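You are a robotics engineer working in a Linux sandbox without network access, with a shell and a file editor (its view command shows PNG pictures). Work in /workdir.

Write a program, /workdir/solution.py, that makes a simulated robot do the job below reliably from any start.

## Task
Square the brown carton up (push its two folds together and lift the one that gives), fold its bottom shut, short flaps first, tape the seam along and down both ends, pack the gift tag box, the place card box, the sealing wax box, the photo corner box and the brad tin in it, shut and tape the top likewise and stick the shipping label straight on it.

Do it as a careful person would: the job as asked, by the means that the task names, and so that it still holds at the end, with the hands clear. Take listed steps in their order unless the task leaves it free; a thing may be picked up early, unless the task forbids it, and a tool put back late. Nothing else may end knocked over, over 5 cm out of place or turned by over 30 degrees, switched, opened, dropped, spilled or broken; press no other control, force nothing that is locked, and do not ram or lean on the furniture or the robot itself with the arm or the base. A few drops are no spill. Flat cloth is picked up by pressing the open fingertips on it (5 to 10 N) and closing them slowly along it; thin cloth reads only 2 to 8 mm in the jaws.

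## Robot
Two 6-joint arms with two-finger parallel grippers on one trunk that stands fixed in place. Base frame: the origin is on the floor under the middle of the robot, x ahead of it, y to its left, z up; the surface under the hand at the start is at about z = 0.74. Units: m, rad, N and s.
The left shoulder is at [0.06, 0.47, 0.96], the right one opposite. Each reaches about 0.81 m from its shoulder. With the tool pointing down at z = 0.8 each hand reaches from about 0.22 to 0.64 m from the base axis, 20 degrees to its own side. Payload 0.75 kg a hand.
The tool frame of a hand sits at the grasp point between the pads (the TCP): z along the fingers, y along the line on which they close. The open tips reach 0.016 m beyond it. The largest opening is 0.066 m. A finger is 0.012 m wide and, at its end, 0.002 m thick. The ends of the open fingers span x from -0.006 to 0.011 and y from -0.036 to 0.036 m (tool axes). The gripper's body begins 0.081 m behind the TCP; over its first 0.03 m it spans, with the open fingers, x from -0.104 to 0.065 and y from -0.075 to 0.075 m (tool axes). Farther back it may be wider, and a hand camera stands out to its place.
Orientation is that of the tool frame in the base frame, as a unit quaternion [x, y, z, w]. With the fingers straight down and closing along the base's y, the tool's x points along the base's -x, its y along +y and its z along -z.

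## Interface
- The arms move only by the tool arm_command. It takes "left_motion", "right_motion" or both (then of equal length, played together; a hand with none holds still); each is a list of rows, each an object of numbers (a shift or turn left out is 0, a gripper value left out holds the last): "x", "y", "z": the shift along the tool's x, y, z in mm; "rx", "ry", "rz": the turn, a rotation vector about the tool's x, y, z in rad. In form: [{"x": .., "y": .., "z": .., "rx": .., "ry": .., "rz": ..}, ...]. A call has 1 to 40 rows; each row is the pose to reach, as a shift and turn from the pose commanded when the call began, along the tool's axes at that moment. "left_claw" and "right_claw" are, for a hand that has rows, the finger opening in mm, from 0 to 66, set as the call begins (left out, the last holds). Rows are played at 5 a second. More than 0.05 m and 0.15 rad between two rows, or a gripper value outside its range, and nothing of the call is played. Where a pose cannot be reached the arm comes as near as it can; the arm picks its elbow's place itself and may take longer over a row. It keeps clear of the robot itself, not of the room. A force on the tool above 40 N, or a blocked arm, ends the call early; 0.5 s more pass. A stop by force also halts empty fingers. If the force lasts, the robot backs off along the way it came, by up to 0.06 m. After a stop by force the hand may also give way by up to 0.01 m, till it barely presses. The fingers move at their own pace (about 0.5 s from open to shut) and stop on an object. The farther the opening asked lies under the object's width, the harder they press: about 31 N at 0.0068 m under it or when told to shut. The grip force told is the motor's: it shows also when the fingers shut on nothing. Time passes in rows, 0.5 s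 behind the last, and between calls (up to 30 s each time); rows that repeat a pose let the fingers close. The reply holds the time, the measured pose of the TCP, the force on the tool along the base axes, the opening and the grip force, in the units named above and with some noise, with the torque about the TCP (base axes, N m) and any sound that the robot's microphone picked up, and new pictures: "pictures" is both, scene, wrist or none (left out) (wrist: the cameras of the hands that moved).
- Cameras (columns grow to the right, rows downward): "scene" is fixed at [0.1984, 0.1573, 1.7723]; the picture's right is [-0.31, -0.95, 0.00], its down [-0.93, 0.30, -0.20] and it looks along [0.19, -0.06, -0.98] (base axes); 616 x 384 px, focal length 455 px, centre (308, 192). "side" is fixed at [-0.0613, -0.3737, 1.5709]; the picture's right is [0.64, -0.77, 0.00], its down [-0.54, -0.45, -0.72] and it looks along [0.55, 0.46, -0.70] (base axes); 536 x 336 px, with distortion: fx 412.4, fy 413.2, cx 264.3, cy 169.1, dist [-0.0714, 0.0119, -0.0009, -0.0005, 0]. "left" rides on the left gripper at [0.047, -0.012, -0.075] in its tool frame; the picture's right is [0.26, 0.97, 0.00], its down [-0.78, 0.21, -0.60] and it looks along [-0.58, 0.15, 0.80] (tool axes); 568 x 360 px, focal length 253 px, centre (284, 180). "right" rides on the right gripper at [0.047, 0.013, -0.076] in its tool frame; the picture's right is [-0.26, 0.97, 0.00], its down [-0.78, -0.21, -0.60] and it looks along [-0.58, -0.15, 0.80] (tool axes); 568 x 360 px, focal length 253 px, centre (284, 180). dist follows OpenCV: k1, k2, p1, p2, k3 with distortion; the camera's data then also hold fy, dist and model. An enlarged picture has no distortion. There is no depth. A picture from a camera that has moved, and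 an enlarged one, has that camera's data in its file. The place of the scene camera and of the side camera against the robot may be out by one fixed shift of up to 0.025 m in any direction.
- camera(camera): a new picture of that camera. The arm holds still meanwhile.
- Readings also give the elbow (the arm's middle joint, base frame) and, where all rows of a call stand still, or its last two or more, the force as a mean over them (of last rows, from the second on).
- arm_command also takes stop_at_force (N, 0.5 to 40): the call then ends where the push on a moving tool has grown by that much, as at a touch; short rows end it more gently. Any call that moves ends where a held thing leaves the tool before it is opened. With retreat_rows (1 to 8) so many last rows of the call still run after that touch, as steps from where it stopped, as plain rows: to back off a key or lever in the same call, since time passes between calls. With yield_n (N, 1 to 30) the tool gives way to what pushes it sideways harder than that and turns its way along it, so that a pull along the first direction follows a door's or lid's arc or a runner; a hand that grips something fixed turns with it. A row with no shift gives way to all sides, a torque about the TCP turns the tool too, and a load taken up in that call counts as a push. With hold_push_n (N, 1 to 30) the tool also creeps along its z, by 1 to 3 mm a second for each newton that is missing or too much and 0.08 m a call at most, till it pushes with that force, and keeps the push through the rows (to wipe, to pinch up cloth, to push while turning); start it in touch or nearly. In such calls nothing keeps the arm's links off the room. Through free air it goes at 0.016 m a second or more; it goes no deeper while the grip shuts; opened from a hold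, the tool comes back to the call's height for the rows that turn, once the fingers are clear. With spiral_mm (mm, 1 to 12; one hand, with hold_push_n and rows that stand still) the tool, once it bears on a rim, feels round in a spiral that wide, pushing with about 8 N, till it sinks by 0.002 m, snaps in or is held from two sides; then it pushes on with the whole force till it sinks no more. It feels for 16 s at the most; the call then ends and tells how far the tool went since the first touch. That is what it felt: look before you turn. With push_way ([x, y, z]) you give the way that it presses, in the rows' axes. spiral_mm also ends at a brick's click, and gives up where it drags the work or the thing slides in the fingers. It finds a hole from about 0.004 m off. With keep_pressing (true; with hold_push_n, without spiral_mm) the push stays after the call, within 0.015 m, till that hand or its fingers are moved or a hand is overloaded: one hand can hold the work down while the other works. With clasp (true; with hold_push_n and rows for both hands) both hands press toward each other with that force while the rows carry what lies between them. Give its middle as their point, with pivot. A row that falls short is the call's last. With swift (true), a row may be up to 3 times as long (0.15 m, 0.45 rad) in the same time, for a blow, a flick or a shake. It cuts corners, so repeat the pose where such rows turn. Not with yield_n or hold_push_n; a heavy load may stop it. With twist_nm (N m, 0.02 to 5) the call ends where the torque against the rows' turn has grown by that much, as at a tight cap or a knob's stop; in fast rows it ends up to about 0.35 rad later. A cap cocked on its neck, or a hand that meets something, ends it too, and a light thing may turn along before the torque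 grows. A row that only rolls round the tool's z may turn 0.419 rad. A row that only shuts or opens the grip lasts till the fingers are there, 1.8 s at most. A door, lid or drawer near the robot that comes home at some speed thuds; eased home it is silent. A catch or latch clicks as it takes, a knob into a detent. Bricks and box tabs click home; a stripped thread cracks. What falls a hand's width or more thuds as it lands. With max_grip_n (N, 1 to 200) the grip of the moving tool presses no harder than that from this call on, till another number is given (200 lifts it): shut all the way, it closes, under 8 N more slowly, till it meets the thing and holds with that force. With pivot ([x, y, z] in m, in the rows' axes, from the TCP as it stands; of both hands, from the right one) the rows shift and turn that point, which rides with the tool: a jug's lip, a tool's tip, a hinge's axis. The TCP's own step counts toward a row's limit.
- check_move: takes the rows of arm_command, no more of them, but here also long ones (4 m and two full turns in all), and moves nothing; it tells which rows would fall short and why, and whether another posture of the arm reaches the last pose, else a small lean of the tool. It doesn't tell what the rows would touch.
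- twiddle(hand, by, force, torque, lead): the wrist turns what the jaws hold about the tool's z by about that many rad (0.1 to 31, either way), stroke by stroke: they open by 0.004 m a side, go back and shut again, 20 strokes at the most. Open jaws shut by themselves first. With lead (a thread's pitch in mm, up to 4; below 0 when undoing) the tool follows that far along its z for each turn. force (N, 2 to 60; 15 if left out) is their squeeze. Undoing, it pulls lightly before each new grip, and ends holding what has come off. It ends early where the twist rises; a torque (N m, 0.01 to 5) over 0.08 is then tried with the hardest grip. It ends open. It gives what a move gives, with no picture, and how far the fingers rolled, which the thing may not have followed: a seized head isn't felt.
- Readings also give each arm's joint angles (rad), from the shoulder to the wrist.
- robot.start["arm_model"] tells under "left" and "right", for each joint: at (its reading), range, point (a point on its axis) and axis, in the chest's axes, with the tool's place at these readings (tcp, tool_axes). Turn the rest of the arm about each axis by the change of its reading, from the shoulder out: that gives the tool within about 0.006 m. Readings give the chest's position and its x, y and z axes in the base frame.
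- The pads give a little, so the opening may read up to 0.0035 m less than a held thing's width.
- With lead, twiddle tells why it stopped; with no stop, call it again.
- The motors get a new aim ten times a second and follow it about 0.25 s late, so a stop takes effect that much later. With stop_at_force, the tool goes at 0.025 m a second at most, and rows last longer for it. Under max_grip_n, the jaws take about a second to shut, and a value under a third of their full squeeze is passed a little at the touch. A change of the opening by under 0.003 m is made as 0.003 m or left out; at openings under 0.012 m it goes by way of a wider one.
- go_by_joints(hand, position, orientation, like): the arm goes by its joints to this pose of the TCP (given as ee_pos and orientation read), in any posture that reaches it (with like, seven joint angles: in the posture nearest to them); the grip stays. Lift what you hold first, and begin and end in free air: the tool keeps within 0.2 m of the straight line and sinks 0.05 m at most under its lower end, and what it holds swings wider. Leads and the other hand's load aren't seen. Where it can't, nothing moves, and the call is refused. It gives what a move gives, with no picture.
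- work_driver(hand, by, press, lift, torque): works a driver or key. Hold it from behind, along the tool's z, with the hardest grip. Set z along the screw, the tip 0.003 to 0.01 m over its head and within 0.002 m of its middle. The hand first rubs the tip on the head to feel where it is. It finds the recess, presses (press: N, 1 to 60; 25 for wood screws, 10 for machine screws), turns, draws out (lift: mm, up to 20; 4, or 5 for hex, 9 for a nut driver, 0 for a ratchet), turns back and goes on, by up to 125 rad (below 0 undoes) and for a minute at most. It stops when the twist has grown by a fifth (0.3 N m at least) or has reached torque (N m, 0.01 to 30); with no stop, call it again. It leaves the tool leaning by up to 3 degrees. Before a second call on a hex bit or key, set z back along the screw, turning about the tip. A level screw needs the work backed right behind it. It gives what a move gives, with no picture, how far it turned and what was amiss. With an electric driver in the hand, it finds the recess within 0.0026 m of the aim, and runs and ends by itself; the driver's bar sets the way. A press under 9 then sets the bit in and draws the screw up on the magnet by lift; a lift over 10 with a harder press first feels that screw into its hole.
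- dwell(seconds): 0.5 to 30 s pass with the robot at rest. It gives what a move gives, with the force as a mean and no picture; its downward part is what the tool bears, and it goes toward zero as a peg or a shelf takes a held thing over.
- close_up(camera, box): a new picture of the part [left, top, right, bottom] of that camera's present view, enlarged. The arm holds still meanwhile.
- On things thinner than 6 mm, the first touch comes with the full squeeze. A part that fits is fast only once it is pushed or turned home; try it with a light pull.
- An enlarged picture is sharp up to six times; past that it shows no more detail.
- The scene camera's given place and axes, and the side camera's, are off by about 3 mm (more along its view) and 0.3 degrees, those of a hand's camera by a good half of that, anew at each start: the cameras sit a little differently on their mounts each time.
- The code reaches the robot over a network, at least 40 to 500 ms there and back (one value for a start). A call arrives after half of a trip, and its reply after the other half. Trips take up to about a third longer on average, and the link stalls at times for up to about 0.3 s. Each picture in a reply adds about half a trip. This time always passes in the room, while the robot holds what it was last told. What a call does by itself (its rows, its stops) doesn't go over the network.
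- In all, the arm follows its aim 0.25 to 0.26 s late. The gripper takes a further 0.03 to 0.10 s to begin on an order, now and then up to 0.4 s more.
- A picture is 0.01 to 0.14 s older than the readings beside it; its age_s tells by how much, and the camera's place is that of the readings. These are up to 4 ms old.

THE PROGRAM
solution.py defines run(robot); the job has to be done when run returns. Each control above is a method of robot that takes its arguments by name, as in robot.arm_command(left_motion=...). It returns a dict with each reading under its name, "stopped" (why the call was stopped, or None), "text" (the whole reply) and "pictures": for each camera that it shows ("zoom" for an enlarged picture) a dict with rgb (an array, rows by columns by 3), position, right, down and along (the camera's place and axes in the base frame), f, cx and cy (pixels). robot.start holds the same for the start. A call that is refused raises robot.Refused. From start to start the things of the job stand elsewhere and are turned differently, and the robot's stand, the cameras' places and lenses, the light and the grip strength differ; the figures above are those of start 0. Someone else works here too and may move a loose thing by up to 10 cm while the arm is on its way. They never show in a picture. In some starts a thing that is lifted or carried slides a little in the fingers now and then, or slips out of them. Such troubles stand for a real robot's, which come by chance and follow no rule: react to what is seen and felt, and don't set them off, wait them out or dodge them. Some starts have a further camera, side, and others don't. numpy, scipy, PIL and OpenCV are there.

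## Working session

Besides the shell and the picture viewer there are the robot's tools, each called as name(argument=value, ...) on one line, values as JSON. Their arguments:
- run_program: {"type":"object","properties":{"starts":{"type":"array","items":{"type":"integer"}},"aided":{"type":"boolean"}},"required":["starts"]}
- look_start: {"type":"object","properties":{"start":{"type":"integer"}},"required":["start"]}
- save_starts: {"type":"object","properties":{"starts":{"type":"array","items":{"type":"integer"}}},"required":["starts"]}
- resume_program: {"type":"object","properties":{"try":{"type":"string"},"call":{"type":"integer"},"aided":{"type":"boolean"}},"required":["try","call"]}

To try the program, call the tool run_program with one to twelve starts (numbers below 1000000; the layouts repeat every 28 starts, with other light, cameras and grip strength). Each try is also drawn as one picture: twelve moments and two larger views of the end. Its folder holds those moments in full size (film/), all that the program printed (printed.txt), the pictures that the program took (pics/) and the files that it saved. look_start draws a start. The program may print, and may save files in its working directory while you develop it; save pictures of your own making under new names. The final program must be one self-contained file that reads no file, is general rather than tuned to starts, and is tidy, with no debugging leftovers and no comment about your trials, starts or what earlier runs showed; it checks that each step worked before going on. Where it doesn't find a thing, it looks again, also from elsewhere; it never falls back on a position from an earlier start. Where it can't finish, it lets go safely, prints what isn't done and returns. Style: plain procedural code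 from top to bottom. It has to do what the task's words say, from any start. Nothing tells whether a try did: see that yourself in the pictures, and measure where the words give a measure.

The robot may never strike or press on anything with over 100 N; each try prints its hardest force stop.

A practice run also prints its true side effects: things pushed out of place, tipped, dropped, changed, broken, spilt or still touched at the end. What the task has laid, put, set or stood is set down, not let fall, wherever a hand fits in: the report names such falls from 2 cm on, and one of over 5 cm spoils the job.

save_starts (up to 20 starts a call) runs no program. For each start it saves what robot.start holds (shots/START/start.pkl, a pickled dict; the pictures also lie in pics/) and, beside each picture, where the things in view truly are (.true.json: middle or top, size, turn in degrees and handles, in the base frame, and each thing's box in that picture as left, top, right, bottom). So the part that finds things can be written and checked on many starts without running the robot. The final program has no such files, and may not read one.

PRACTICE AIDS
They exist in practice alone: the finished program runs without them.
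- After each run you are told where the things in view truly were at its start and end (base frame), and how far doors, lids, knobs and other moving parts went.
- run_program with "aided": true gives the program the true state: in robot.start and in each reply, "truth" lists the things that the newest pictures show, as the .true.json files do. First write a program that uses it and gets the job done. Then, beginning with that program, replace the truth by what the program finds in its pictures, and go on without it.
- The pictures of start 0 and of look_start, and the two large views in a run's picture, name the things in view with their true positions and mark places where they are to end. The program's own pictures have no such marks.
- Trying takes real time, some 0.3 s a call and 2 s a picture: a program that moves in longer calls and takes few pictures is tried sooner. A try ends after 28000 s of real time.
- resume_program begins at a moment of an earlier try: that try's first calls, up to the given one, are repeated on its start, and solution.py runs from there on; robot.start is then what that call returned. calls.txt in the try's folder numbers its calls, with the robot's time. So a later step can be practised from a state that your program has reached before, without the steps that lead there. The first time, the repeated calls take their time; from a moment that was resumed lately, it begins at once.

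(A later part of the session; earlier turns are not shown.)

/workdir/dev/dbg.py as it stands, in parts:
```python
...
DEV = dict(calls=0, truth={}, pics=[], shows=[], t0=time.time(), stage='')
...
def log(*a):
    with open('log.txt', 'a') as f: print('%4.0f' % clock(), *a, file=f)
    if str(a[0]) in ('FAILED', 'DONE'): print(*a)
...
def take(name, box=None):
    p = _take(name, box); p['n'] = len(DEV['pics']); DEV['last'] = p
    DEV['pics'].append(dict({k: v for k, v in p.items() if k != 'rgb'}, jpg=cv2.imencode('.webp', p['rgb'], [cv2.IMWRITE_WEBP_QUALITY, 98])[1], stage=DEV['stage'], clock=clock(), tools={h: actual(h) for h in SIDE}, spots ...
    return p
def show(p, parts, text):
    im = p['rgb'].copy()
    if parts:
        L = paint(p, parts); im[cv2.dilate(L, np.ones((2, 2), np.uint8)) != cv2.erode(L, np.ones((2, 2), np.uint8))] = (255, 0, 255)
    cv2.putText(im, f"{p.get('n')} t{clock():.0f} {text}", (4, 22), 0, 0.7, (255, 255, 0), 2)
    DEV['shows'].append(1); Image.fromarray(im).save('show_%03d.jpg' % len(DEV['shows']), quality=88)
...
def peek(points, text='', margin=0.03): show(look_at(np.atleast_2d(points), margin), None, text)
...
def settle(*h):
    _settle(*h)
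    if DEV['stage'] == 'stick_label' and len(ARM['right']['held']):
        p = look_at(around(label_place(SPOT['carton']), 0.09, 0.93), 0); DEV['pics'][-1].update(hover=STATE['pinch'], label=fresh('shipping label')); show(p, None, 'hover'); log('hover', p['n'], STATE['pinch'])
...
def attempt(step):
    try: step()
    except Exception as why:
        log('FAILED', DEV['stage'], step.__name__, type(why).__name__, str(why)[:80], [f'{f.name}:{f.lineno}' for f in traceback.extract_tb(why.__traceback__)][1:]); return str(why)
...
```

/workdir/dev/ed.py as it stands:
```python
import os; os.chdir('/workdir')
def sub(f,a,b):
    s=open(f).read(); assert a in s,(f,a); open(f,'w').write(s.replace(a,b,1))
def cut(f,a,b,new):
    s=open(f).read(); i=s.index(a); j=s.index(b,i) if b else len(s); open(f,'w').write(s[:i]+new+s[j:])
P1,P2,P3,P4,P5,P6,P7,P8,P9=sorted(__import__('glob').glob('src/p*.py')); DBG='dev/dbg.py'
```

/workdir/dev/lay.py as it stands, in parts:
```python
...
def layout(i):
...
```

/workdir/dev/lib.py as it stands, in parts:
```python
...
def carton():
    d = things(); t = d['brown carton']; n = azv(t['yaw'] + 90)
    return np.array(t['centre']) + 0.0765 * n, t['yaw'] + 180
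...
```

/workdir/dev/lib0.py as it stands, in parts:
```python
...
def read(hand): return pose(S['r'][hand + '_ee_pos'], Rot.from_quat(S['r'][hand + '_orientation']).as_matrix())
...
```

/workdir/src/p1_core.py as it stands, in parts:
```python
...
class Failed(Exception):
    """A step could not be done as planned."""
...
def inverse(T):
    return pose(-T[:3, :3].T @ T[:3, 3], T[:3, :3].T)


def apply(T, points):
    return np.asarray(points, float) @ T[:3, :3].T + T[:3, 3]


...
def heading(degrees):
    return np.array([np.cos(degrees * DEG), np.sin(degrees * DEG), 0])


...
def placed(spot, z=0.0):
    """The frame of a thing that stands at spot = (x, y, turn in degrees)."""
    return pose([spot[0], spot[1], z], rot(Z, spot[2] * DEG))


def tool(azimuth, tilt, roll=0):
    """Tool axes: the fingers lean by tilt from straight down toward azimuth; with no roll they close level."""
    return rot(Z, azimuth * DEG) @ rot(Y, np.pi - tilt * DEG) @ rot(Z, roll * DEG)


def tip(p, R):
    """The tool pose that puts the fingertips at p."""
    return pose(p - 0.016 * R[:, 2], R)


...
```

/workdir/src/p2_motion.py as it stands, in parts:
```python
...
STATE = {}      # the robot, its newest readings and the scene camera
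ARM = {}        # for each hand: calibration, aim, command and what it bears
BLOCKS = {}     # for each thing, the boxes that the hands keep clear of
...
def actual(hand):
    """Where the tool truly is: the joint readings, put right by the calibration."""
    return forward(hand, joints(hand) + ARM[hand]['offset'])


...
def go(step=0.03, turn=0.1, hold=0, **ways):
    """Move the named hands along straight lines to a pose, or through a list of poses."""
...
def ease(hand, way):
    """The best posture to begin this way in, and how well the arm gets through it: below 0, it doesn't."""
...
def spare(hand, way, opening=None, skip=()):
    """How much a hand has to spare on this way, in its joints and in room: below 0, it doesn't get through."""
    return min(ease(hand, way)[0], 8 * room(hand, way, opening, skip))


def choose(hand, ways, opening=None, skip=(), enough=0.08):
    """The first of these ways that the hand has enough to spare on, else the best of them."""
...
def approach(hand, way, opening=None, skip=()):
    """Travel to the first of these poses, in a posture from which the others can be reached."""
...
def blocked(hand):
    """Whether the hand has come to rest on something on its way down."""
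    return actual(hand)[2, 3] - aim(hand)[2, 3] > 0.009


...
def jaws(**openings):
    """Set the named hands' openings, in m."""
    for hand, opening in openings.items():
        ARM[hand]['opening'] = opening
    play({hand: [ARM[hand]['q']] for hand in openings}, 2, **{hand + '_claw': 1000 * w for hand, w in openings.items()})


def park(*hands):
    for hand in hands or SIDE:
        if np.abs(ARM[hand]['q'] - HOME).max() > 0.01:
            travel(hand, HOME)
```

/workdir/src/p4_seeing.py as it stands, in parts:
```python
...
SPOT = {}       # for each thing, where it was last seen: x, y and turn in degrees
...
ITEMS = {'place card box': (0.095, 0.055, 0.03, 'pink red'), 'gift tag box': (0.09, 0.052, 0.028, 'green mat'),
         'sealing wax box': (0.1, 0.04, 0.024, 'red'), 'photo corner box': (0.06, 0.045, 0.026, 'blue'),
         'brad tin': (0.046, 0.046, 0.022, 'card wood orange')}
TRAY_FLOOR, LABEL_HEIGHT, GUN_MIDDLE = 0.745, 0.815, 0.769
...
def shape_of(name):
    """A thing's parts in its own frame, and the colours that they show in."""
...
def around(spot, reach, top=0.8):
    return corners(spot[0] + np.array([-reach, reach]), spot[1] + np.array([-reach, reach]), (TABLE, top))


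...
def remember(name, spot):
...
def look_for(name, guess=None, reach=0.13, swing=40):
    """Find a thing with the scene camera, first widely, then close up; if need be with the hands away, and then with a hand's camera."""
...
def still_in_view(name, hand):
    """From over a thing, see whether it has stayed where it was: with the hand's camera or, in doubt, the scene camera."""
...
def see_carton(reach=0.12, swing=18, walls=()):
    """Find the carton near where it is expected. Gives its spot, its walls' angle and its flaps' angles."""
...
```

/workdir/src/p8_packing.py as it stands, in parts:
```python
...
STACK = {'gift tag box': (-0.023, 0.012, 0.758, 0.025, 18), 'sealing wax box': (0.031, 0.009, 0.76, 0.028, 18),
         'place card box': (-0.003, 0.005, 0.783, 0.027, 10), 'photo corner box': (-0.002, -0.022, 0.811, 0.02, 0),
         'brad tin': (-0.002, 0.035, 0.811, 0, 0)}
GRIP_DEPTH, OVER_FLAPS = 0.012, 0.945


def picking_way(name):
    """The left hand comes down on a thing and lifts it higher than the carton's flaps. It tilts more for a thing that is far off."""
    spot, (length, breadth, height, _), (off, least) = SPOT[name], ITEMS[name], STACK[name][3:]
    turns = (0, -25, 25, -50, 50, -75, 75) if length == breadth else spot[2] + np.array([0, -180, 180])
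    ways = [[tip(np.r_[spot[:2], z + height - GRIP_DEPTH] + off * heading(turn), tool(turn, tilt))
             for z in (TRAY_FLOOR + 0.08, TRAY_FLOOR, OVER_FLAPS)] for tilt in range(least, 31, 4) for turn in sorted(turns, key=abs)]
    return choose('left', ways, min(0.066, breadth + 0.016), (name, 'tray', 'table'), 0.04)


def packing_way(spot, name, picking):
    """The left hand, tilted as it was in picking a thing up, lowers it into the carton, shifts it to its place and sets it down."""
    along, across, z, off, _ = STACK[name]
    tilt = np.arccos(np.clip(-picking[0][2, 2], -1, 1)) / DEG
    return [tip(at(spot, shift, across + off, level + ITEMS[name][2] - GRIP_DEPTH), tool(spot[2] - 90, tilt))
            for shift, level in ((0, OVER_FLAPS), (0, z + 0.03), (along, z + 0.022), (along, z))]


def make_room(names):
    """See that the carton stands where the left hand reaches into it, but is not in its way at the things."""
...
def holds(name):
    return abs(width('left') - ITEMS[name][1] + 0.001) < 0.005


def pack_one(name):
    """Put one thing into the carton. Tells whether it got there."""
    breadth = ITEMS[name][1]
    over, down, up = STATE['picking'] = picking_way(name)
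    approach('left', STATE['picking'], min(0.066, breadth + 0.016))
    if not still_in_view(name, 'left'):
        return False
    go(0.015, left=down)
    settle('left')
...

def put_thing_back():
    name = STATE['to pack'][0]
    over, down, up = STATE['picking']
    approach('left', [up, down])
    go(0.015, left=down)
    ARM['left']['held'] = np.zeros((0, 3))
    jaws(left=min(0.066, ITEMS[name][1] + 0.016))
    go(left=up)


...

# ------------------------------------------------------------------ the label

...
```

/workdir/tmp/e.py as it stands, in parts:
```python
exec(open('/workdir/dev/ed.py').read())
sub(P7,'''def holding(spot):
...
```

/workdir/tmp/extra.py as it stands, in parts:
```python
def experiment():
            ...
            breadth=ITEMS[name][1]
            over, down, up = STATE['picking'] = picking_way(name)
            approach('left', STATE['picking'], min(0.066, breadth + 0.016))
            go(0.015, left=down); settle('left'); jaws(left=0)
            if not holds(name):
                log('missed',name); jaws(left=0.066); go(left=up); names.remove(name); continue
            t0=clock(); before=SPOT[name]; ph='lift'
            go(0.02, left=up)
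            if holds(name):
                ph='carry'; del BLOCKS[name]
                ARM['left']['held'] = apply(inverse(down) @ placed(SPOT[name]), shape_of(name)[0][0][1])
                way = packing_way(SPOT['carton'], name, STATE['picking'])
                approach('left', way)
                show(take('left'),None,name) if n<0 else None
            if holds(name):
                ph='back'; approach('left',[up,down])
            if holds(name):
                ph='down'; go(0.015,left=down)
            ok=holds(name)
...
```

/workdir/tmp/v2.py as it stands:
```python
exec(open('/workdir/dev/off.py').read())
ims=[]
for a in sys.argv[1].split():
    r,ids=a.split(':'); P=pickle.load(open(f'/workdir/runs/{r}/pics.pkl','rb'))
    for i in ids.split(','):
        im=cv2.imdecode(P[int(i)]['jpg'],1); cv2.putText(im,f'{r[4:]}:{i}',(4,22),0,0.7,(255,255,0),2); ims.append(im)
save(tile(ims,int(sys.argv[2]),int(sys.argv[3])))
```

```bash
cd /workdir; python3 - <<'E'
exec(open('/workdir/dev/ed.py').read())
sub(P8,"GRIP_DEPTH, OVER_FLAPS = 0.012, 0.945","OVER_UNDERSIDE, OVER_FLAPS = 0.008, 0.945")
sub(P8,"spot, (length, breadth, height, _), (off, least) = SPOT[name], ITEMS[name], STACK[name][3:]","spot, (length, breadth), (off, least) = SPOT[name], ITEMS[name][:2], STACK[name][3:]")
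sub(P8,"z + height - GRIP_DEPTH]","z + OVER_UNDERSIDE]")
sub(P8,"level + ITEMS[name][2] - GRIP_DEPTH)","level + OVER_UNDERSIDE)")
E
sed -i 's/n<90/n<12/' tmp/extra.py; python3 - <<'E'
s=open('/workdir/tmp/extra.py').read()
s=s.replace("            if holds(name):\n                ph='carry';","            if holds(name):\n                p=take('left'); show(p,None,name); t=DEV['truth'].get(name); log('held',n,name,p['n'],np.round(apply(inverse(actual('left')),t['centre'])*1000),t.get('tilt'),'want',np.round(apply(inverse(down),np.r_[before[:2],TRAY_FLOOR+ITEMS[name][2]/2])*1000))\n                ph='carry';")
open('/workdir/tmp/extra.py','w').write(s)
E
./mk
```

```text
(no output)
```

resume_program(try="119_start19", call=649, aided=true)

```text
start 19: the program ran to its end; ended at 1328 s after 190 calls; force stops 0; side effects: none; picture: runs/126_start19/film.png
truly, at the start (base frame, m): brown carton middle [0.495, -0.027, 0.742], turned -82.0 degrees; gift tag box middle [0.62, 0.29, 0.759], turned -93.0 degrees; brown carton inside top [0.453, -0.033, 0.818], turned -82.0 degrees; place card box middle [0.62, 0.2, 0.76], turned -87.0 degrees; sealing wax box middle [0.485, 0.29, 0.757], turned -87.0 degrees; photo corner box middle [0.51, 0.2, 0.758], turned -93.0 degrees; brad tin middle [0.43, 0.2, 0.756], turned -90.0 degrees; shipping label middle [0.486, -0.547, 0.815], turned -97.0 degrees; order tray middle [0.535, 0.245, 0.745], turned -90.0 degrees; brown carton back bottom flap middle [0.43, -0.187, 0.751], turned to 0.0 degrees (shut 90.0, open 0.0); brown carton left bottom flap middle [0.408, -0.004, 0.748], turned to 0.0 degrees (shut 90.0, open 0.0); brown carton front bottom flap middle [0.409, -0.039, 0.742], turned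 to 0.0 degrees (shut 90.0, open 0.0); brown carton left wall middle [0.49, 0.008, 0.748], turned to 2.0 degrees (shut 90.0, open 0.0); brown carton back wall middle [0.516, -0.175, 0.751], turned to 178.0 degrees (shut 90.0, open 0.0); brown carton left top flap middle [0.571, 0.02, 0.748], turned to 0.0 degrees (shut 90.0, open 0.0); brown carton front top flap middle [0.58, -0.015, 0.742], turned to 0.0 degrees (shut 90.0, open 0.0)
truly, at the end (base frame, m): brown carton middle [0.297, 0.01, 0.79], turned 93.0 degrees; gift tag box middle [0.617, 0.293, 0.759], turned -94.0 degrees; brown carton inside top [0.373, 0.014, 0.748], turned 93.0 degrees; place card box middle [0.62, 0.203, 0.76], turned -87.0 degrees; sealing wax box middle [0.519, 0.31, 0.765], turned 8.0 degrees; photo corner box middle [0.512, 0.2, 0.758], turned -94.0 degrees; brad tin middle [0.432, 0.203, 0.756], turned -94.0 degrees; shipping label middle [0.486, -0.547, 0.815], turned -97.0 degrees; label feeder middle [0.512, -0.55, 0.777], turned -97.0 degrees
truly, parts that move: brown carton back bottom flap turns from 90 (shut) to 0 (open) degrees: 0 at the start, 0 to 90.3 on the way, 90.3 at the end; brown carton left bottom flap turns from 90 (shut) to 0 (open) degrees: 0 at the start, 0 to 0 on the way, 0 at the end; brown carton front bottom flap turns from 90 (shut) to 0 (open) degrees: 0 at the start, 0 to 90.4 on the way, 90.4 at the end; brown carton left wall turns from 90 (shut) to 0 (open) degrees: 2 at the start, 2 to 87.4 on the way, 87.4 at the end; brown carton back wall turns from 90 (shut) to 0 (open) degrees: 178 at the start, 92.6 to 178 on the way, 92.6 at the end; brown carton left top flap turns from 90 (shut) to 0 (open) degrees: 0 at the start, 0 to 1.1 on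 the way, 1.1 at the end; brown carton front top flap turns from 90 (shut) to 0 (open) degrees: 0 at the start, 0 to 1.3 on the way, 0.2 at the end; brown carton right top flap turns from 90 (shut) to 0 (open) degrees: 1.3 at the start, 1.3 to 1.3 on the way, 1.3 at the end
DONE 12
```

```bash
cd /workdir; grep -E "SLIP|STOP|FAILED|missed|heard|held" runs/126_start19/log.txt | cut -c1-230
```

```text
1058 held 1 gift tag box 4 [20.  1.  2.] 0 want [22.  0.  3.]
1078 missed sealing wax box
1094 held 3 photo corner box 9 [19.  0.  8.] 0 want [20.  0. 11.]
1120 held 4 brad tin 12 [ 6.  1. 16.] 0 want [-1.  0. 13.]
1146 held 5 gift tag box 15 [19.  1. -1.] 1 want [22.  0.  3.]
1172 held 6 place card box 18 [20.  1. -2.] 0 want [20. -0. -4.]
1195 held 7 photo corner box 21 [18.  1.  8.] 1 want [20.  0. 11.]
1218 held 8 brad tin 24 [-0.  1. 10.] 0 want [-1.  0. 13.]
1242 held 9 gift tag box 27 [20.  1. -1.] 1 want [22.  0.  3.]
1267 held 10 place card box 30 [17.  2. -4.] 0 want [20.  0. -4.]
1291 held 11 photo corner box 33 [18.  1.  9.] 1 want [20. -0. 11.]
1314 held 12 brad tin 36 [ 4.  1. 13.] 1 want [-1.  0. 13.]
```

```bash
cd /workdir; awk '$1>=1058 && $1<=1090' runs/126_start19/moves.txt | cut -c1-120; grep -E "wax|gift" runs/126_start19/log.txt | head -8;  awk '$1>=1278 && $1<=1290' runs/125_start19/moves.txt | cut -c1-120; grep -E "photo" runs/125_start19/log.txt | tail -6; python3 tmp/v2.py "126_start19:4,5,6,7" 2 500
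```

```text
1064.4 675 l [644 287 753] err [-1.1  2.  -1.5] push [0. 0. 0.] F [-0.  2.  4.] w50.2
1065.9 676 l [644 287 753] err [-0.3  1.7 -1.2] push [0. 0. 0.] F [-1.  2.  4.] w66.0
1068.2 677 l [644 287 945] err [-0.7  0.8  1.2] push [0. 0. 0.] F [-3.  1. -8.] w66.0
1074.8 682 l [512 290 833] err [ 2.8 -1.6  1.9] push [0. 0. 0.] F [-8.  5.  1.] w56.1
1076.7 683 l [512 290 753] err [ 6.  -3.5 18.7] push [0. 0. 0.] F [-8.  3. 25.] w56.3
1077.9 684 l [512 290 753] err [ 8.6  0.2 17.5] push [0. 0. 0.] F [-4.  4. 22.] w0.0
1079.2 685 l [512 290 753] err [ 0.8 -1.9  0.5] push [0. 0. 0.] F [ 2. -1.  2.] w65.6
1081.4 686 l [512 290 953] err [-0.  -3.1  0.6] push [0. 0. 0.] F [-1. -1. -6.] w65.6
1088.0 691 l [529 197 833] err [-0.3 -0.8  0. ] push [0. 0. 0.] F [-15.   9.  -0.] w60.5
1044 gift tag box scene 2 [619 289] -2.5 m0.71
1044 gift tag box scene 3 [619 288] -3.0 m0.73
1058 held 1 gift tag box 4 [20.  1.  2.] 0 want [22.  0.  3.]
1070 sealing wax box scene 5 [484 289] 2.5 m0.57
1070 sealing wax box scene 6 [484 289] 3.0 m0.71
1078 missed sealing wax box
1134 gift tag box scene 13 [619 290] -2.5 m0.67
1134 gift tag box scene 14 [619 289] -2.5 m0.68
1282.5 805 l [531 197 839] err [ 0.2 -0.9  0.5] push [0. 0. 0.] F [-16.   8.   0.] w60.9
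1284.4 806 l [531 197 759] err [ 1.5 -1.6 10.6] push [0. 0. 0.] F [ 4. -2. 20.] w61.4
1285.6 807 l [531 197 759] err [ 7.3  2.2 11.3] push [0. 0. 0.] F [ 9. -4. 18.] w0.0
1287.2 808 l [531 197 759] err [ 2.1 -9.2 11.8] push [0. 0. 0.] F [-7.  2. 15.] w65.6
1289.5 809 l [531 197 959] err [-0.3 -0.   0. ] push [0. 0. 0.] F [-14.   7.  -7.] w66.0
1090 photo corner box scene 8 [508 199] -3.0 m0.63
1184 photo corner box scene 15 [509 199] -3.8 m0.59
1184 photo corner box scene 16 [510 199] -4.0 m0.62
1278 photo corner box scene 23 [510 199] -3.5 m0.59
1278 photo corner box scene 24 [511 198] -3.5 m0.63
1286 missed photo corner box
```

View /workdir/tmp/a.png

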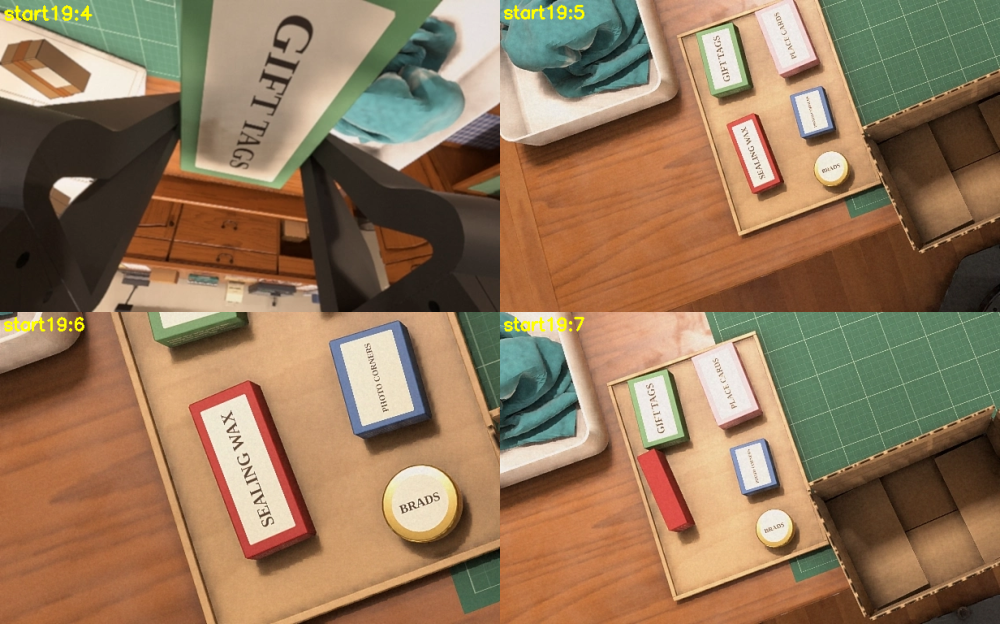

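```bash
cd /workdir; ./lg 119_start27 '' 170 | awk '$1>985 && $1<1045' | cut -c1-170; grep -h -B1 -E "FAILED.*(slid|left the hand)" runs/11[6-9]_*/log.txt | grep -v "^--" | grep -v FAILED | cut -c1-130
```

```text
 999 grip 154 F33 seat [ 0.8 -0.  -2.   3. ] w21.9 roller [-218  250  -13] true [ 0.4  0.2 -1.1  1.8] [-219  252  -13]
1005 grip 156 F33 seat [-0.2  0.   0.1  0.9] w21.9 roller [-332   28  191] true [0.3 0.1 0.4 0.9] [-333   26  191]
1012 carton 158 upright [399 -58] 138.5 [92 45 90 47 90] m0.82 d [0 0] {'bb': 90, 'fb': 90, 'bt': 44, 'ft': 45, 'lt': 96, 'rb': 90, 'rt': 94}
1017 REFUSED go_by_joints right it found no way there; nothing moved [ 0.38  0.05  1.43  1.55 -0.45 -1.57] [ 0.3   0.12  0.    1.58  0.25 -0.62 -0.24]
1023 heard: thud
1023 STOP go_by_joints stopped (right hand): the held thing left the tool; the commanded pose is n l [332   2 847] F[0 2 3] r [ 591 -219 1146] F[2 0 1]
1027 FAILED lay_strip3 lay_strip Failed the tape gun has left the hand ['lay_strip:1866', 'run_tape:1808', 'check_grip:1713', 'see_grip:2206', 'see_grip:1706']
1040 carton 159 upright [394 -55] 137.0 [93 78 90 90 90] m0.86 d [-5  3] 
1040 tape gun scene 160 [ 619 -405] 15.5 m0.09
1040 tape gun scene 161 [ 624 -404] 15.5 m0.09
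1040 tape gun scene 162 [ 636 -437] 0.0 m0.09
1040 tape gun scene 163 [ 631 -419] 8.5 m0.09
 405 grip 67 F33 seat [-8.7 -0.   3.5 18.7] w21.7 roller [-299  141  -88] true [-8.2  0.5  4.6 18.4] [-298  140  -89]
 873 grip 140 F33 seat [-14.2   0.   11.4  27.8] w21.7 roller [-337  165   -8] true [-13.5   0.9  12.4  27.5] [-335  167  -10]
 737 grip 140 F28 seat [-13.1  -0.   15.3  34. ] w21.8 roller [-395  205  -90] true [-17.5   0.8  18.5  28.1] [-409  217  -86]
 314 grip 43 F33 seat [-13.2   0.   16.9  20.7] w21.6 roller [-203  253  -89] true [-12.7   1.7  15.3  19.4] [-201  258  -86]
 567 STOP arm_command stopped in row 9 (right hand): the held thing left the tool; the commanded  l [ 265  705 1021] F[2 3 3] r [ 
1023 STOP go_by_joints stopped (right hand): the held thing left the tool; the commanded pose is n l [332   2 847] F[0 2 3] r [ 59
```

```bash
cd /workdir; python3 - <<'E'
exec(open('/workdir/dev/ed.py').read())
cut(P8,"def picking_way(name):","def packing_way(",'''def opening_for(name):
    return min(0.066, ITEMS[name][1] + 0.016)


def grasping_way(name, off, tilts, lifted):
    """The left hand comes down on a thing, so far beyond its middle and as little tilted as can be, and lifts it to this height."""
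    spot = SPOT[name]
    turns = (0, -25, 25, -50, 50, -75, 75) if name == 'brad tin' else spot[2] + np.array([0, -180, 180])
    ways = [[tip(np.r_[spot[:2], z + OVER_UNDERSIDE] + off * heading(turn), tool(turn, tilt))
             for z in (TRAY_FLOOR + 0.08, TRAY_FLOOR, lifted)] for tilt in tilts for turn in sorted(turns, key=abs)]
    return choose('left', ways, opening_for(name), (name, 'tray', 'table'), 0.04)


def picking_way(name):
    off, least = STACK[name][3:]
    return grasping_way(name, off, range(least, 31, 4), OVER_FLAPS)


''')
cut(P8,"def pack_one(name):","# ------------------------------------------------------------------ the label",'''def pick_up(name, way):
    """Tells whether the left hand has lifted the thing."""
    over, down, up = STATE['picking'] = way
    approach('left', way, opening_for(name))
    if not still_in_view(name, 'left'):
        return False
    go(0.015, left=down)
    settle('left')
    if not blocked('left'):
        jaws(left=0)
    if holds(name):
        go(0.02, left=up)
    if not holds(name):
        jaws(left=opening_for(name))
        go(left=up)
        return False
    del BLOCKS[name]
    ARM['left']['held'] = apply(inverse(down) @ placed(SPOT[name]), shape_of(name)[0][0][1])
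    return True


def put_thing_down():
    name = STATE['to pack'][0]
    over, down, up = STATE['picking']
    approach('left', [up, down])
    go(0.015, left=down)
    ARM['left']['held'] = np.zeros((0, 3))
    jaws(left=opening_for(name))
    go(left=up)
    remember(name, SPOT[name])


def bring_back(name):
    """Fetch a thing that has got too far off to be packed from there, and set it down where it first lay."""
    way = grasping_way(name, 0, (35, 45, 55), 0.8)
    if pick_up(name, way):
        back = placed(STATE['first spots'][name], 0.004) @ inverse(placed(SPOT[name]))
        STATE['picking'], SPOT[name] = [back @ T for T in way], STATE['first spots'][name]
        put_thing_down()


def pack_one(name):
    """Put one thing into the carton. Tells whether it got there."""
    if not pick_up(name, picking_way(name)):
        return False
    see_carton()
    over, *down = way = packing_way(SPOT['carton'], name, STATE['picking'])
    approach('left', way)
    if holds(name):
        go(0.015, left=down)
        settle('left')
    packed = holds(name)
    ARM['left']['held'] = np.zeros((0, 3))
    jaws(left=min(0.066, ITEMS[name][1] + 0.008))
    go(0.02, left=way[-2::-1] if packed else over)
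    return packed


def pack():
    left = STATE.setdefault('to pack', list(STACK))
    STATE.setdefault('first spots', dict(SPOT))
    for _ in range(len(left) + 6):
        park()
        look_for(left[0], swing=88)
        if ease('left', picking_way(left[0]))[0] < 0:
            bring_back(left[0])
            continue
        make_room(left)
        if pack_one(left[0]):
            left.pop(0)
        if not left:
            park()
            return see_carton()
    raise Failed(f'the {left[0]} could not be packed')


''')
sub(P9,"put_thing_back()","put_thing_down()")
E
grep -n "def placed" -A4 src/p1_core.py; python3 - <<'E'
exec(open('/workdir/dev/lay.py').read())
for i in range(28):
    layout(i); o=[]
    for n in STACK:
        if n not in SPOT: continue
        w=picking_way(n); e=ease('left',w)[0]; s=spare('left',w,opening_for(n),(n,'tray','table'))
        if s<0.035: o.append('%s e%.2f s%.2f'%(n[:5],e,s))
    if o: print(i,' | '.join(o))
E
grep -n "" runs/119_start19/calls.txt | sed -n '672,682p'
```

```text
85:def placed(spot, z=0.0):
86-    """The frame of a thing that stands at spot = (x, y, turn in degrees)."""
87-    return pose([spot[0], spot[1], z], rot(Z, spot[2] * DEG))
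88-
89-
2 seali e-0.00 s-0.00
3 seali e0.02 s0.02
14 seali e0.02 s0.02
15 seali e0.01 s0.01
16 seali e0.02 s0.02
26 seali e0.03 s0.03
672:672 1057.6 s arm_command
673:673 1058.5 s go_by_joints
674:674 1059.7 s arm_command
675:675 1061.4 s arm_command
676:676 1062.2 s arm_command
677:677 1064.4 s go_by_joints
678:678 1064.6 s close_up
679:679 1064.9 s close_up
680:680 1069.0 s go_by_joints
681:681 1070.4 s arm_command
682:682 1070.5 s close_up
```

```bash
cd /workdir; sed -i "s/if ease('left', picking_way(left\[0\]))\[0\] < 0:/if ease('left', picking_way(left[0]))[0] < -0.03:/" src/p8_packing.py; cat > tmp/extra.py <<'E'
def experiment():
    DEV['stage']='x'; name='gift tag box'; park(); look_for(name); first=dict(SPOT)
    STATE['to pack']=list(STACK); STATE['first spots']={name:np.array([0.735,0.27,-25.])}
    bring_back(name); STATE['first spots']=first; SPOT[name]=first[name]; log('placed far')
    for _ in range(3):
        if not attempt(pack): break
        attempt(let_go)
    peek(around(SPOT['carton'],0.13,0.9))
    for n in STACK: t=DEV['truth'][n]; log(n,np.round(apply(inverse(placed(SPOT['carton'])),t['centre'])*1000),t['yaw'],t.get('tilt'))
    log('DONE')
E
./mk
```

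```text
(no output)
```

resume_program(try="119_start19", call=649, aided=true)

```text
start 19: the program ran to its end; ended at 1258 s after 160 calls; force stops 0; side effects: none; picture: runs/127_start19/film.png
truly, at the start (base frame, m): brown carton middle [0.495, -0.027, 0.742], turned -82.0 degrees; gift tag box middle [0.62, 0.29, 0.759], turned -93.0 degrees; brown carton inside top [0.453, -0.033, 0.818], turned -82.0 degrees; place card box middle [0.62, 0.2, 0.76], turned -87.0 degrees; sealing wax box middle [0.485, 0.29, 0.757], turned -87.0 degrees; photo corner box middle [0.51, 0.2, 0.758], turned -93.0 degrees; brad tin middle [0.43, 0.2, 0.756], turned -90.0 degrees; shipping label middle [0.486, -0.547, 0.815], turned -97.0 degrees; order tray middle [0.535, 0.245, 0.745], turned -90.0 degrees; brown carton back bottom flap middle [0.43, -0.187, 0.751], turned to 0.0 degrees (shut 90.0, open 0.0); brown carton left bottom flap middle [0.408, -0.004, 0.748], turned to 0.0 degrees (shut 90.0, open 0.0); brown carton front bottom flap middle [0.409, -0.039, 0.742], turned to 0.0 degrees (shut 90.0, open 0.0); brown carton left wall middle [0.49, 0.008, 0.748], turned to 2.0 degrees (shut 90.0, open 0.0); brown carton back wall middle [0.516, -0.175, 0.751], turned to 178.0 degrees (shut 90.0, open 0.0); brown carton left top flap middle [0.571, 0.02, 0.748], turned to 0.0 degrees (shut 90.0, open 0.0); brown carton front top flap middle [0.58, -0.015, 0.742], turned to 0.0 degrees (shut 90.0, open 0.0)
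truly, at the end (base frame, m): brown carton middle [0.305, 0.014, 0.79], turned 96.0 degrees; gift tag box middle [0.399, 0.019, 0.758], turned -81.0 degrees; brown carton inside top [0.381, 0.023, 0.748], turned 96.0 degrees; place card box middle [0.387, 0.024, 0.787], turned -84.0 degrees; sealing wax box middle [0.388, 0.067, 0.759], turned -81.0 degrees; photo corner box middle [0.353, 0.018, 0.815], turned -84.0 degrees; brad tin middle [0.406, 0.03, 0.813], turned -38.0 degrees; shipping label middle [0.486, -0.547, 0.815], turned -97.0 degrees; label feeder middle [0.512, -0.55, 0.777], turned -97.0 degrees
truly, parts that move: brown carton back bottom flap turns from 90 (shut) to 0 (open) degrees: 0 at the start, 0 to 90.3 on the way, 90.1 at the end; brown carton left bottom flap turns from 90 (shut) to 0 (open) degrees: 0 at the start, 0 to 94.3 on the way, 90.4 at the end; brown carton front bottom flap turns from 90 (shut) to 0 (open) degrees: 0 at the start, 0 to 90.4 on the way, 90.2 at the end; brown carton left wall turns from 90 (shut) to 0 (open) degrees: 2 at the start, 2 to 87.4 on the way, 87.4 at the end; brown carton back wall turns from 90 (shut) to 0 (open) degrees: 178 at the start, 92.6 to 178 on the way, 92.6 at the end; brown carton left top flap turns from 90 (shut) to 0 (open) degrees: 0 at the start, 0 to 1.1 on the way, 1.1 at the end; brown carton front top flap turns from 90 (shut) to 0 (open) degrees: 0 at the start, -2 to 1.3 on the way, -0.8 at the end; brown carton right top flap turns from 90 (shut) to 0 (open) degrees: 1.3 at the start, 0.4 to 1.3 on the way, 0.4 at the end
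DONE
```

```bash
cd /workdir; cut -c1-130 runs/127_start19/log.txt | grep -v "carton [0-9]"
```

```text
1025 resumed /workdir/runs/119_start19/marks/01024.6_pack.pkl 1024.6
1025 gift tag box scene 0 [619 289] -2.5 m0.71
1025 gift tag box scene 1 [619 289] -2.0 m0.75
1029 gift tag box left 2 [620 288] -2.2 m0.83
1041 placed far
1043 gift tag box scene 3 [730 268] -25.5 m0.71
1043 gift tag box scene 4 [730 268] -26.2 m0.76
1047 gift tag box left 5 [727 270] -23.5 m0.71
1063 gift tag box scene 6 [619 287] -1.0 m0.70
1063 gift tag box scene 7 [619 286] -1.5 m0.74
1087 gift tag box left 10 [620 286] -0.8 m0.73
1112 sealing wax box scene 12 [481 289] 3.8 m0.59
1112 sealing wax box scene 13 [482 288] 3.8 m0.71
1135 sealing wax box left 16 [481 288] 2.8 m0.67
1158 place card box scene 18 [617 199] 3.2 m0.63
1158 place card box scene 19 [617 200] 3.2 m0.66
1164 place card box left 20 [623 200] 2.2 m0.43
1188 photo corner box scene 22 [507 199] -2.0 m0.55
1188 photo corner box scene 23 [507 198] -2.5 m0.63
1193 photo corner box left 24 [506 199] -2.5 m0.55
1212 brad tin scene 26 [430 198] 16.0 m0.75
1212 brad tin scene 27 [429 198] 24.0 m0.72
1237 brad tin left 30 [427 204] 24.0 m0.68
1237 brad tin scene 31 [430 202] 24.0 m0.40
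1257 gift tag box [ -9. -19. 758.] -81.0 0
1257 sealing wax box [ 40. -13. 759.] -81.0 0
1257 place card box [ -3.  -8. 787.] -84.0 0
1257 photo corner box [ -5.  27. 815.] -84.0 0
1257 brad tin [  1. -27. 813.] -38.0 0
1257 DONE
```

```bash
cd /workdir; rm tmp/extra.py; ./mk; cat sm
```

```text
#!/usr/bin/env python3
"./sm runprefix : notable lines of each try"
import sys,glob,re
for d in sorted(glob.glob(f'/workdir/runs/{sys.argv[1]}*'), key=lambda d:(d.split('_')[0],int(d.split('start')[-1]))):
    try: L=open(d+'/log.txt').read().split('\n')
    except Exception: continue
    stage=''; out=[]; marks=[]; n=0
    for l in L:
        m=re.search(r'MARK (\w+) call (\d+)',l)
        if m: stage=m[1]; marks.append((stage,int(l.split()[0]),m[2])); continue
        g=re.search(r'seat \[([^\]]*)\]',l)
        bad=('FAILED' in l or 'DONE' in l or 'thud' in l or 'NOTE' in l or ('STOP' in l and ('held thing' not in l or not stage.startswith('fold_shut')))
             or (g and any(abs(float(v))>t for v,t in zip(g[1].split(),(10,9,16,10)))) or ('taped' in l and not re.search(r'\[1\. +1\.\]',l)))
        if bad: out.append(f'   {stage}@{marks[-1][2] if marks else 0}: '+re.sub(r"; the commanded.{0,25}|\(the re\w*|arm_command |stopped ","",l.strip())[:int(sys.argv[2]) if len(sys.argv)>2 else 170])
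    print(d.split('/')[-1], ' '.join(f'{b[1]-a[1]}' for a,b in zip(marks,marks[1:])), '->',stage)
    print('\n'.join(out[:10]+['   ...']*(len(out)>10)))
```

run_program(starts=[56,59,60,63,66,67,70,71,78,81])

```text
start 56: the program ran to its end; ended at 1762 s after 971 calls; force stops 0; side effects: order tape gun is still touched; picture: runs/128_start56/film.png
truly, at the start (base frame, m): gift tag box middle [0.537, 0.411, 0.759], turned -97.0 degrees; brown carton inside top [0.349, 0.089, 0.818], turned -76.0 degrees; place card box middle [0.531, 0.321, 0.76], turned -91.0 degrees; sealing wax box middle [0.402, 0.42, 0.757], turned -91.0 degrees; photo corner box middle [0.421, 0.329, 0.758], turned -97.0 degrees; brad tin middle [0.341, 0.334, 0.756], turned -94.0 degrees; shipping label middle [0.472, -0.36, 0.815], turned -111.0 degrees; order tray middle [0.449, 0.372, 0.745], turned -94.0 degrees; brown carton back bottom flap middle [0.344, -0.067, 0.751], turned to 0.0 degrees (shut 90.0, open 0.0); brown carton front bottom flap middle [0.306, 0.078, 0.742], turned to 0.0 degrees (shut 90.0, open 0.0); brown carton back wall middle [0.427, -0.046, 0.751], turned to 178.0 degrees (shut 90.0, open 0.0); brown carton left bottom flap middle [0.301, 0.113, 0.748], turned to 0.0 degrees (shut 90.0, open 0.0); brown carton left wall middle [0.381, 0.134, 0.748], turned to 2.0 degrees (shut 90.0, open 0.0); brown carton back top flap middle [0.511, -0.024, 0.751], turned to 0.0 degrees (shut 90.0, open 0.0); brown carton front top flap middle [0.474, 0.121, 0.742], turned to 0.0 degrees (shut 90.0, open 0.0); blue tape gun middle [0.456, -0.211, 0.769], turned -1.0 degrees
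truly, at the end (base frame, m): brown carton middle [0.434, 0.11, 0.79], turned -42.0 degrees; gift tag box middle [0.357, 0.05, 0.76], turned 139.0 degrees; brown carton inside top [0.382, 0.053, 0.748], turned -42.0 degrees; place card box middle [0.382, 0.05, 0.787], turned 140.0 degrees; sealing wax box middle [0.396, 0.022, 0.758], turned 139.0 degrees; photo corner box middle [0.403, 0.063, 0.815], turned 140.0 degrees; brad tin middle [0.371, 0.018, 0.812], turned 137.0 degrees; shipping label middle [0.472, -0.36, 0.815], turned -111.0 degrees; blue tape gun middle [0.27, -0.16, 0.791], turned -86.0 degrees; brown carton back wall middle [0.335, -0.008, 0.79], turned to 92.6 degrees (shut 90.0, open 0.0); brown carton back bottom flap middle [0.361, 0.02, 0.742], turned to 90.1 degrees (shut 90.0, open 0.0); brown carton back top flap middle [0.361, 0.02, 0.838], turned to 90.3 degrees (shut 90.0, open 0.0); brown carton right top flap middle [0.438, 0.0, 0.833], turned to 92.0 degrees (shut 90.0, open 0.0); brown carton left top flap middle [0.331, 0.102, 0.832], turned to 93.8 degrees (shut 90.0, open 0.0); brown carton left bottom flap middle [0.331, 0.102, 0.745], turned to 89.8 degrees (shut 90.0, open 0.0); brown carton right wall middle [0.467, -0.024, 0.79], turned to 87.4 degrees (shut 90.0, open 0.0)
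truly, parts that move: brown carton back bottom flap turns from 90 (shut) to 0 (open) degrees: 0 at the start, -1.5 to 90.5 on the way, 90.1 at the end; brown carton front bottom flap turns from 90 (shut) to 0 (open) degrees: 0 at the start, -1.4 to 90.5 on the way, 90.1 at the end; brown carton back wall turns from 90 (shut) to 0 (open) degrees: 178 at the start, 60.9 to 178 on the way, 92.6 at the end; brown carton left bottom flap turns from 90 (shut) to 0 (open) degrees: 0 at the start, 0 to 161.4 on the way, 89.8 at the end; brown carton left wall turns from 90 (shut) to 0 (open) degrees: 2 at the start, 2 to 119.1 on the way, 87.4 at the end; brown carton back top flap turns from 90 (shut) to 0 (open) degrees: 0 at the start, -1.5 to 90.4 on the way, 90.3 at the end; brown carton front top flap turns from 90 (shut) to 0 (open) degrees: 0 at the start, -1.3 to 90.4 on the way, 90.4 at the end; brown carton left top flap turns from 90 (shut) to 0 (open) degrees: 0 at the start, 0 to 162.3 on the way, 93.8 at the end
FAILED lay_strip4 lay_strip Failed the tape gun has left the hand ['lay_strip:1874', 'put_gun_back:1769', 'see_grip:2248', 'see_grip:1709']
FAILED lay_strip4 lay_strip Failed the right arm found no way ['lay_strip:1880', 'put_gun_back:1774', 'play:2232', 'play:403', 'carry_on:422', 'play:2232', 'play:403', 'carry_on:420', 'hop:343']
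FAILED lay_strip4 let_go Failed the right arm found no way ['let_go:2153', 'put_gun_back:1774', 'play:2232', 'play:403', 'carry_on:420', 'hop:343']
FAILED lay_strip4 let_go Failed the right arm found no way ['let_go:2153', 'put_gun_back:1774', 'play:2232', 'play:403', 'carry_on:420', 'hop:343']
FAILED lay_strip4 let_go Failed the right arm found no way ['let_go:2153', 'put_gun_back:1774', 'play:2232', 'play:403', 'carry_on:420', 'hop:343']
FAILED lay_strip4 lay_strip Failed the right hand cannot reach [ 0.5  -0.06  0.89] ['lay_strip:1866', 'strip_holds:1858', 'approach:496']
FAILED lay_strip4 let_go Failed the right arm found no way ['let_go:2153', 'put_gun_back:1774', 'play:2232', 'play:403', 'carry_on:420', 'hop:343']
FAILED lay_strip4 let_go Failed the right arm found no way ['let_go:2153', 'put_gun_back:1774', 'play:2232', 'play:403', 'carry_on:420', 'hop:343']
FAILED lay_strip4 let_go Failed the right arm found no way ['let_go:2153', 'put_gun_back:1774', 'play:2232', 'play:403', 'carry_on:420', 'hop:343']
FAILED lay_strip4 lay_strip Failed the right hand cannot reach [ 0.5  -0.06  0.89] ['lay_strip:1866', 'strip_holds:1858', 'approach:496']
FAILED lay_strip4 let_go Failed the right arm found no way ['let_go:2153', 'put_gun_back:1774', 'play:2232', 'play:403', 'carry_on:420', 'hop:343']
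FAILED lay_strip4 let_go Failed the right arm found no way ['let_go:2153', 'put_gun_back:1774', 'play:2232', 'play:403', 'carry_on:420', 'hop:343']
FAILED lay_strip4 let_go Failed the right arm found no way ['let_go:2153', 'put_gun_back:1774', 'play:2232', 'play:403', 'carry_on:420', 'hop:343']

start 59: the program ran to its end; ended at 1581 s after 840 calls; force stops 0; side effects: none; picture: runs/128_start59/film.png
truly, at the start (base frame, m): brown carton middle [0.384, 0.128, 0.742], turned -77.0 degrees; gift tag box middle [0.52, 0.437, 0.759], turned -92.0 degrees; brown carton inside top [0.343, 0.118, 0.818], turned -77.0 degrees; place card box middle [0.522, 0.347, 0.76], turned -86.0 degrees; sealing wax box middle [0.385, 0.434, 0.757], turned -86.0 degrees; photo corner box middle [0.412, 0.344, 0.758], turned -92.0 degrees; brad tin middle [0.332, 0.342, 0.756], turned -89.0 degrees; shipping label middle [0.397, -0.362, 0.815], turned -98.0 degrees; brown carton back bottom flap middle [0.334, -0.038, 0.751], turned to 0.0 degrees (shut 90.0, open 0.0); brown carton back wall middle [0.418, -0.018, 0.751], turned to 178.0 degrees (shut 90.0, open 0.0); brown carton front bottom flap middle [0.3, 0.108, 0.742], turned to 0.0 degrees (shut 90.0, open 0.0); brown carton left bottom flap middle [0.296, 0.143, 0.748], turned to 0.0 degrees (shut 90.0, open 0.0); order tray middle [0.436, 0.39, 0.745], turned -89.0 degrees; brown carton left wall middle [0.376, 0.162, 0.748], turned to 2.0 degrees (shut 90.0, open 0.0); brown carton back top flap middle [0.502, 0.002, 0.751], turned to 0.0 degrees (shut 90.0, open 0.0); blue tape gun middle [0.41, -0.184, 0.769], turned -11.0 degrees
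truly, at the end (base frame, m): brown carton middle [0.424, 0.114, 0.79], turned -47.0 degrees; gift tag box middle [0.343, 0.065, 0.76], turned 136.0 degrees; brown carton inside top [0.368, 0.061, 0.748], turned -47.0 degrees; place card box middle [0.364, 0.058, 0.787], turned 136.0 degrees; sealing wax box middle [0.381, 0.033, 0.758], turned 135.0 degrees; photo corner box middle [0.387, 0.072, 0.815], turned 134.0 degrees; brad tin middle [0.349, 0.031, 0.812], turned 137.0 degrees; shipping label middle [0.359, 0.049, 0.84], turned -137.0 degrees; label feeder middle [0.423, -0.366, 0.777], turned -98.0 degrees
truly, parts that move: brown carton back bottom flap turns from 90 (shut) to 0 (open) degrees: 0 at the start, -1.5 to 90.6 on the way, 90 at the end; brown carton back wall turns from 90 (shut) to 0 (open) degrees: 178 at the start, 53.3 to 178 on the way, 92.6 at the end; brown carton front bottom flap turns from 90 (shut) to 0 (open) degrees: 0 at the start, -1.4 to 90.5 on the way, 90 at the end; brown carton left bottom flap turns from 90 (shut) to 0 (open) degrees: 0 at the start, 0 to 161.8 on the way, 89.7 at the end; brown carton left wall turns from 90 (shut) to 0 (open) degrees: 2 at the start, 2 to 126.7 on the way, 87.4 at the end; brown carton back top flap turns from 90 (shut) to 0 (open) degrees: 0 at the start, -1.7 to 90.5 on the way, 90.5 at the end; brown carton front top flap turns from 90 (shut) to 0 (open) degrees: 0 at the start, -0.4 to 90.5 on the way, 90.4 at the end; brown carton left top flap turns from 90 (shut) to 0 (open) degrees: 0 at the start, 0 to 163.3 on the way, 94.4 at the end
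DONE []

start 60: the program ran to its end; ended at 1579 s after 847 calls; force stops 0; side effects: none; picture: runs/128_start60/film.png
truly, at the start (base frame, m): brown carton middle [0.448, 0.06, 0.742], turned -87.0 degrees; gift tag box middle [0.52, 0.39, 0.759], turned -93.0 degrees; brown carton inside top [0.406, 0.057, 0.818], turned -87.0 degrees; place card box middle [0.52, 0.3, 0.76], turned -87.0 degrees; sealing wax box middle [0.385, 0.39, 0.757], turned -87.0 degrees; photo corner box middle [0.41, 0.3, 0.758], turned -93.0 degrees; brad tin middle [0.33, 0.3, 0.756], turned -90.0 degrees; shipping label middle [0.345, -0.457, 0.815], turned -67.0 degrees; order tray middle [0.435, 0.345, 0.745], turned -90.0 degrees; brown carton back bottom flap middle [0.37, -0.095, 0.751], turned to 0.0 degrees (shut 90.0, open 0.0); brown carton front bottom flap middle [0.362, 0.055, 0.742], turned to 0.0 degrees (shut 90.0, open 0.0); brown carton left bottom flap middle [0.364, 0.09, 0.748], turned to 0.0 degrees (shut 90.0, open 0.0); brown carton right bottom flap middle [0.375, -0.129, 0.744], turned to -0.0 degrees (shut 90.0, open 0.0); brown carton left wall middle [0.446, 0.095, 0.748], turned to 2.0 degrees (shut 90.0, open 0.0); brown carton back wall middle [0.456, -0.09, 0.751], turned to 178.0 degrees (shut 90.0, open 0.0); brown carton left top flap middle [0.528, 0.099, 0.748], turned to 0.0 degrees (shut 90.0, open 0.0)
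truly, at the end (base frame, m): brown carton middle [0.43, 0.032, 0.79], turned -40.0 degrees; gift tag box middle [0.357, -0.028, 0.76], turned 140.0 degrees; brown carton inside top [0.381, -0.027, 0.748], turned -40.0 degrees; place card box middle [0.381, -0.031, 0.787], turned 143.0 degrees; sealing wax box middle [0.398, -0.055, 0.758], turned 142.0 degrees; photo corner box middle [0.398, -0.01, 0.815], turned 142.0 degrees; brad tin middle [0.364, -0.059, 0.813], turned 142.0 degrees; shipping label middle [0.373, -0.04, 0.84], turned -130.0 degrees; label feeder middle [0.369, -0.447, 0.777], turned -67.0 degrees
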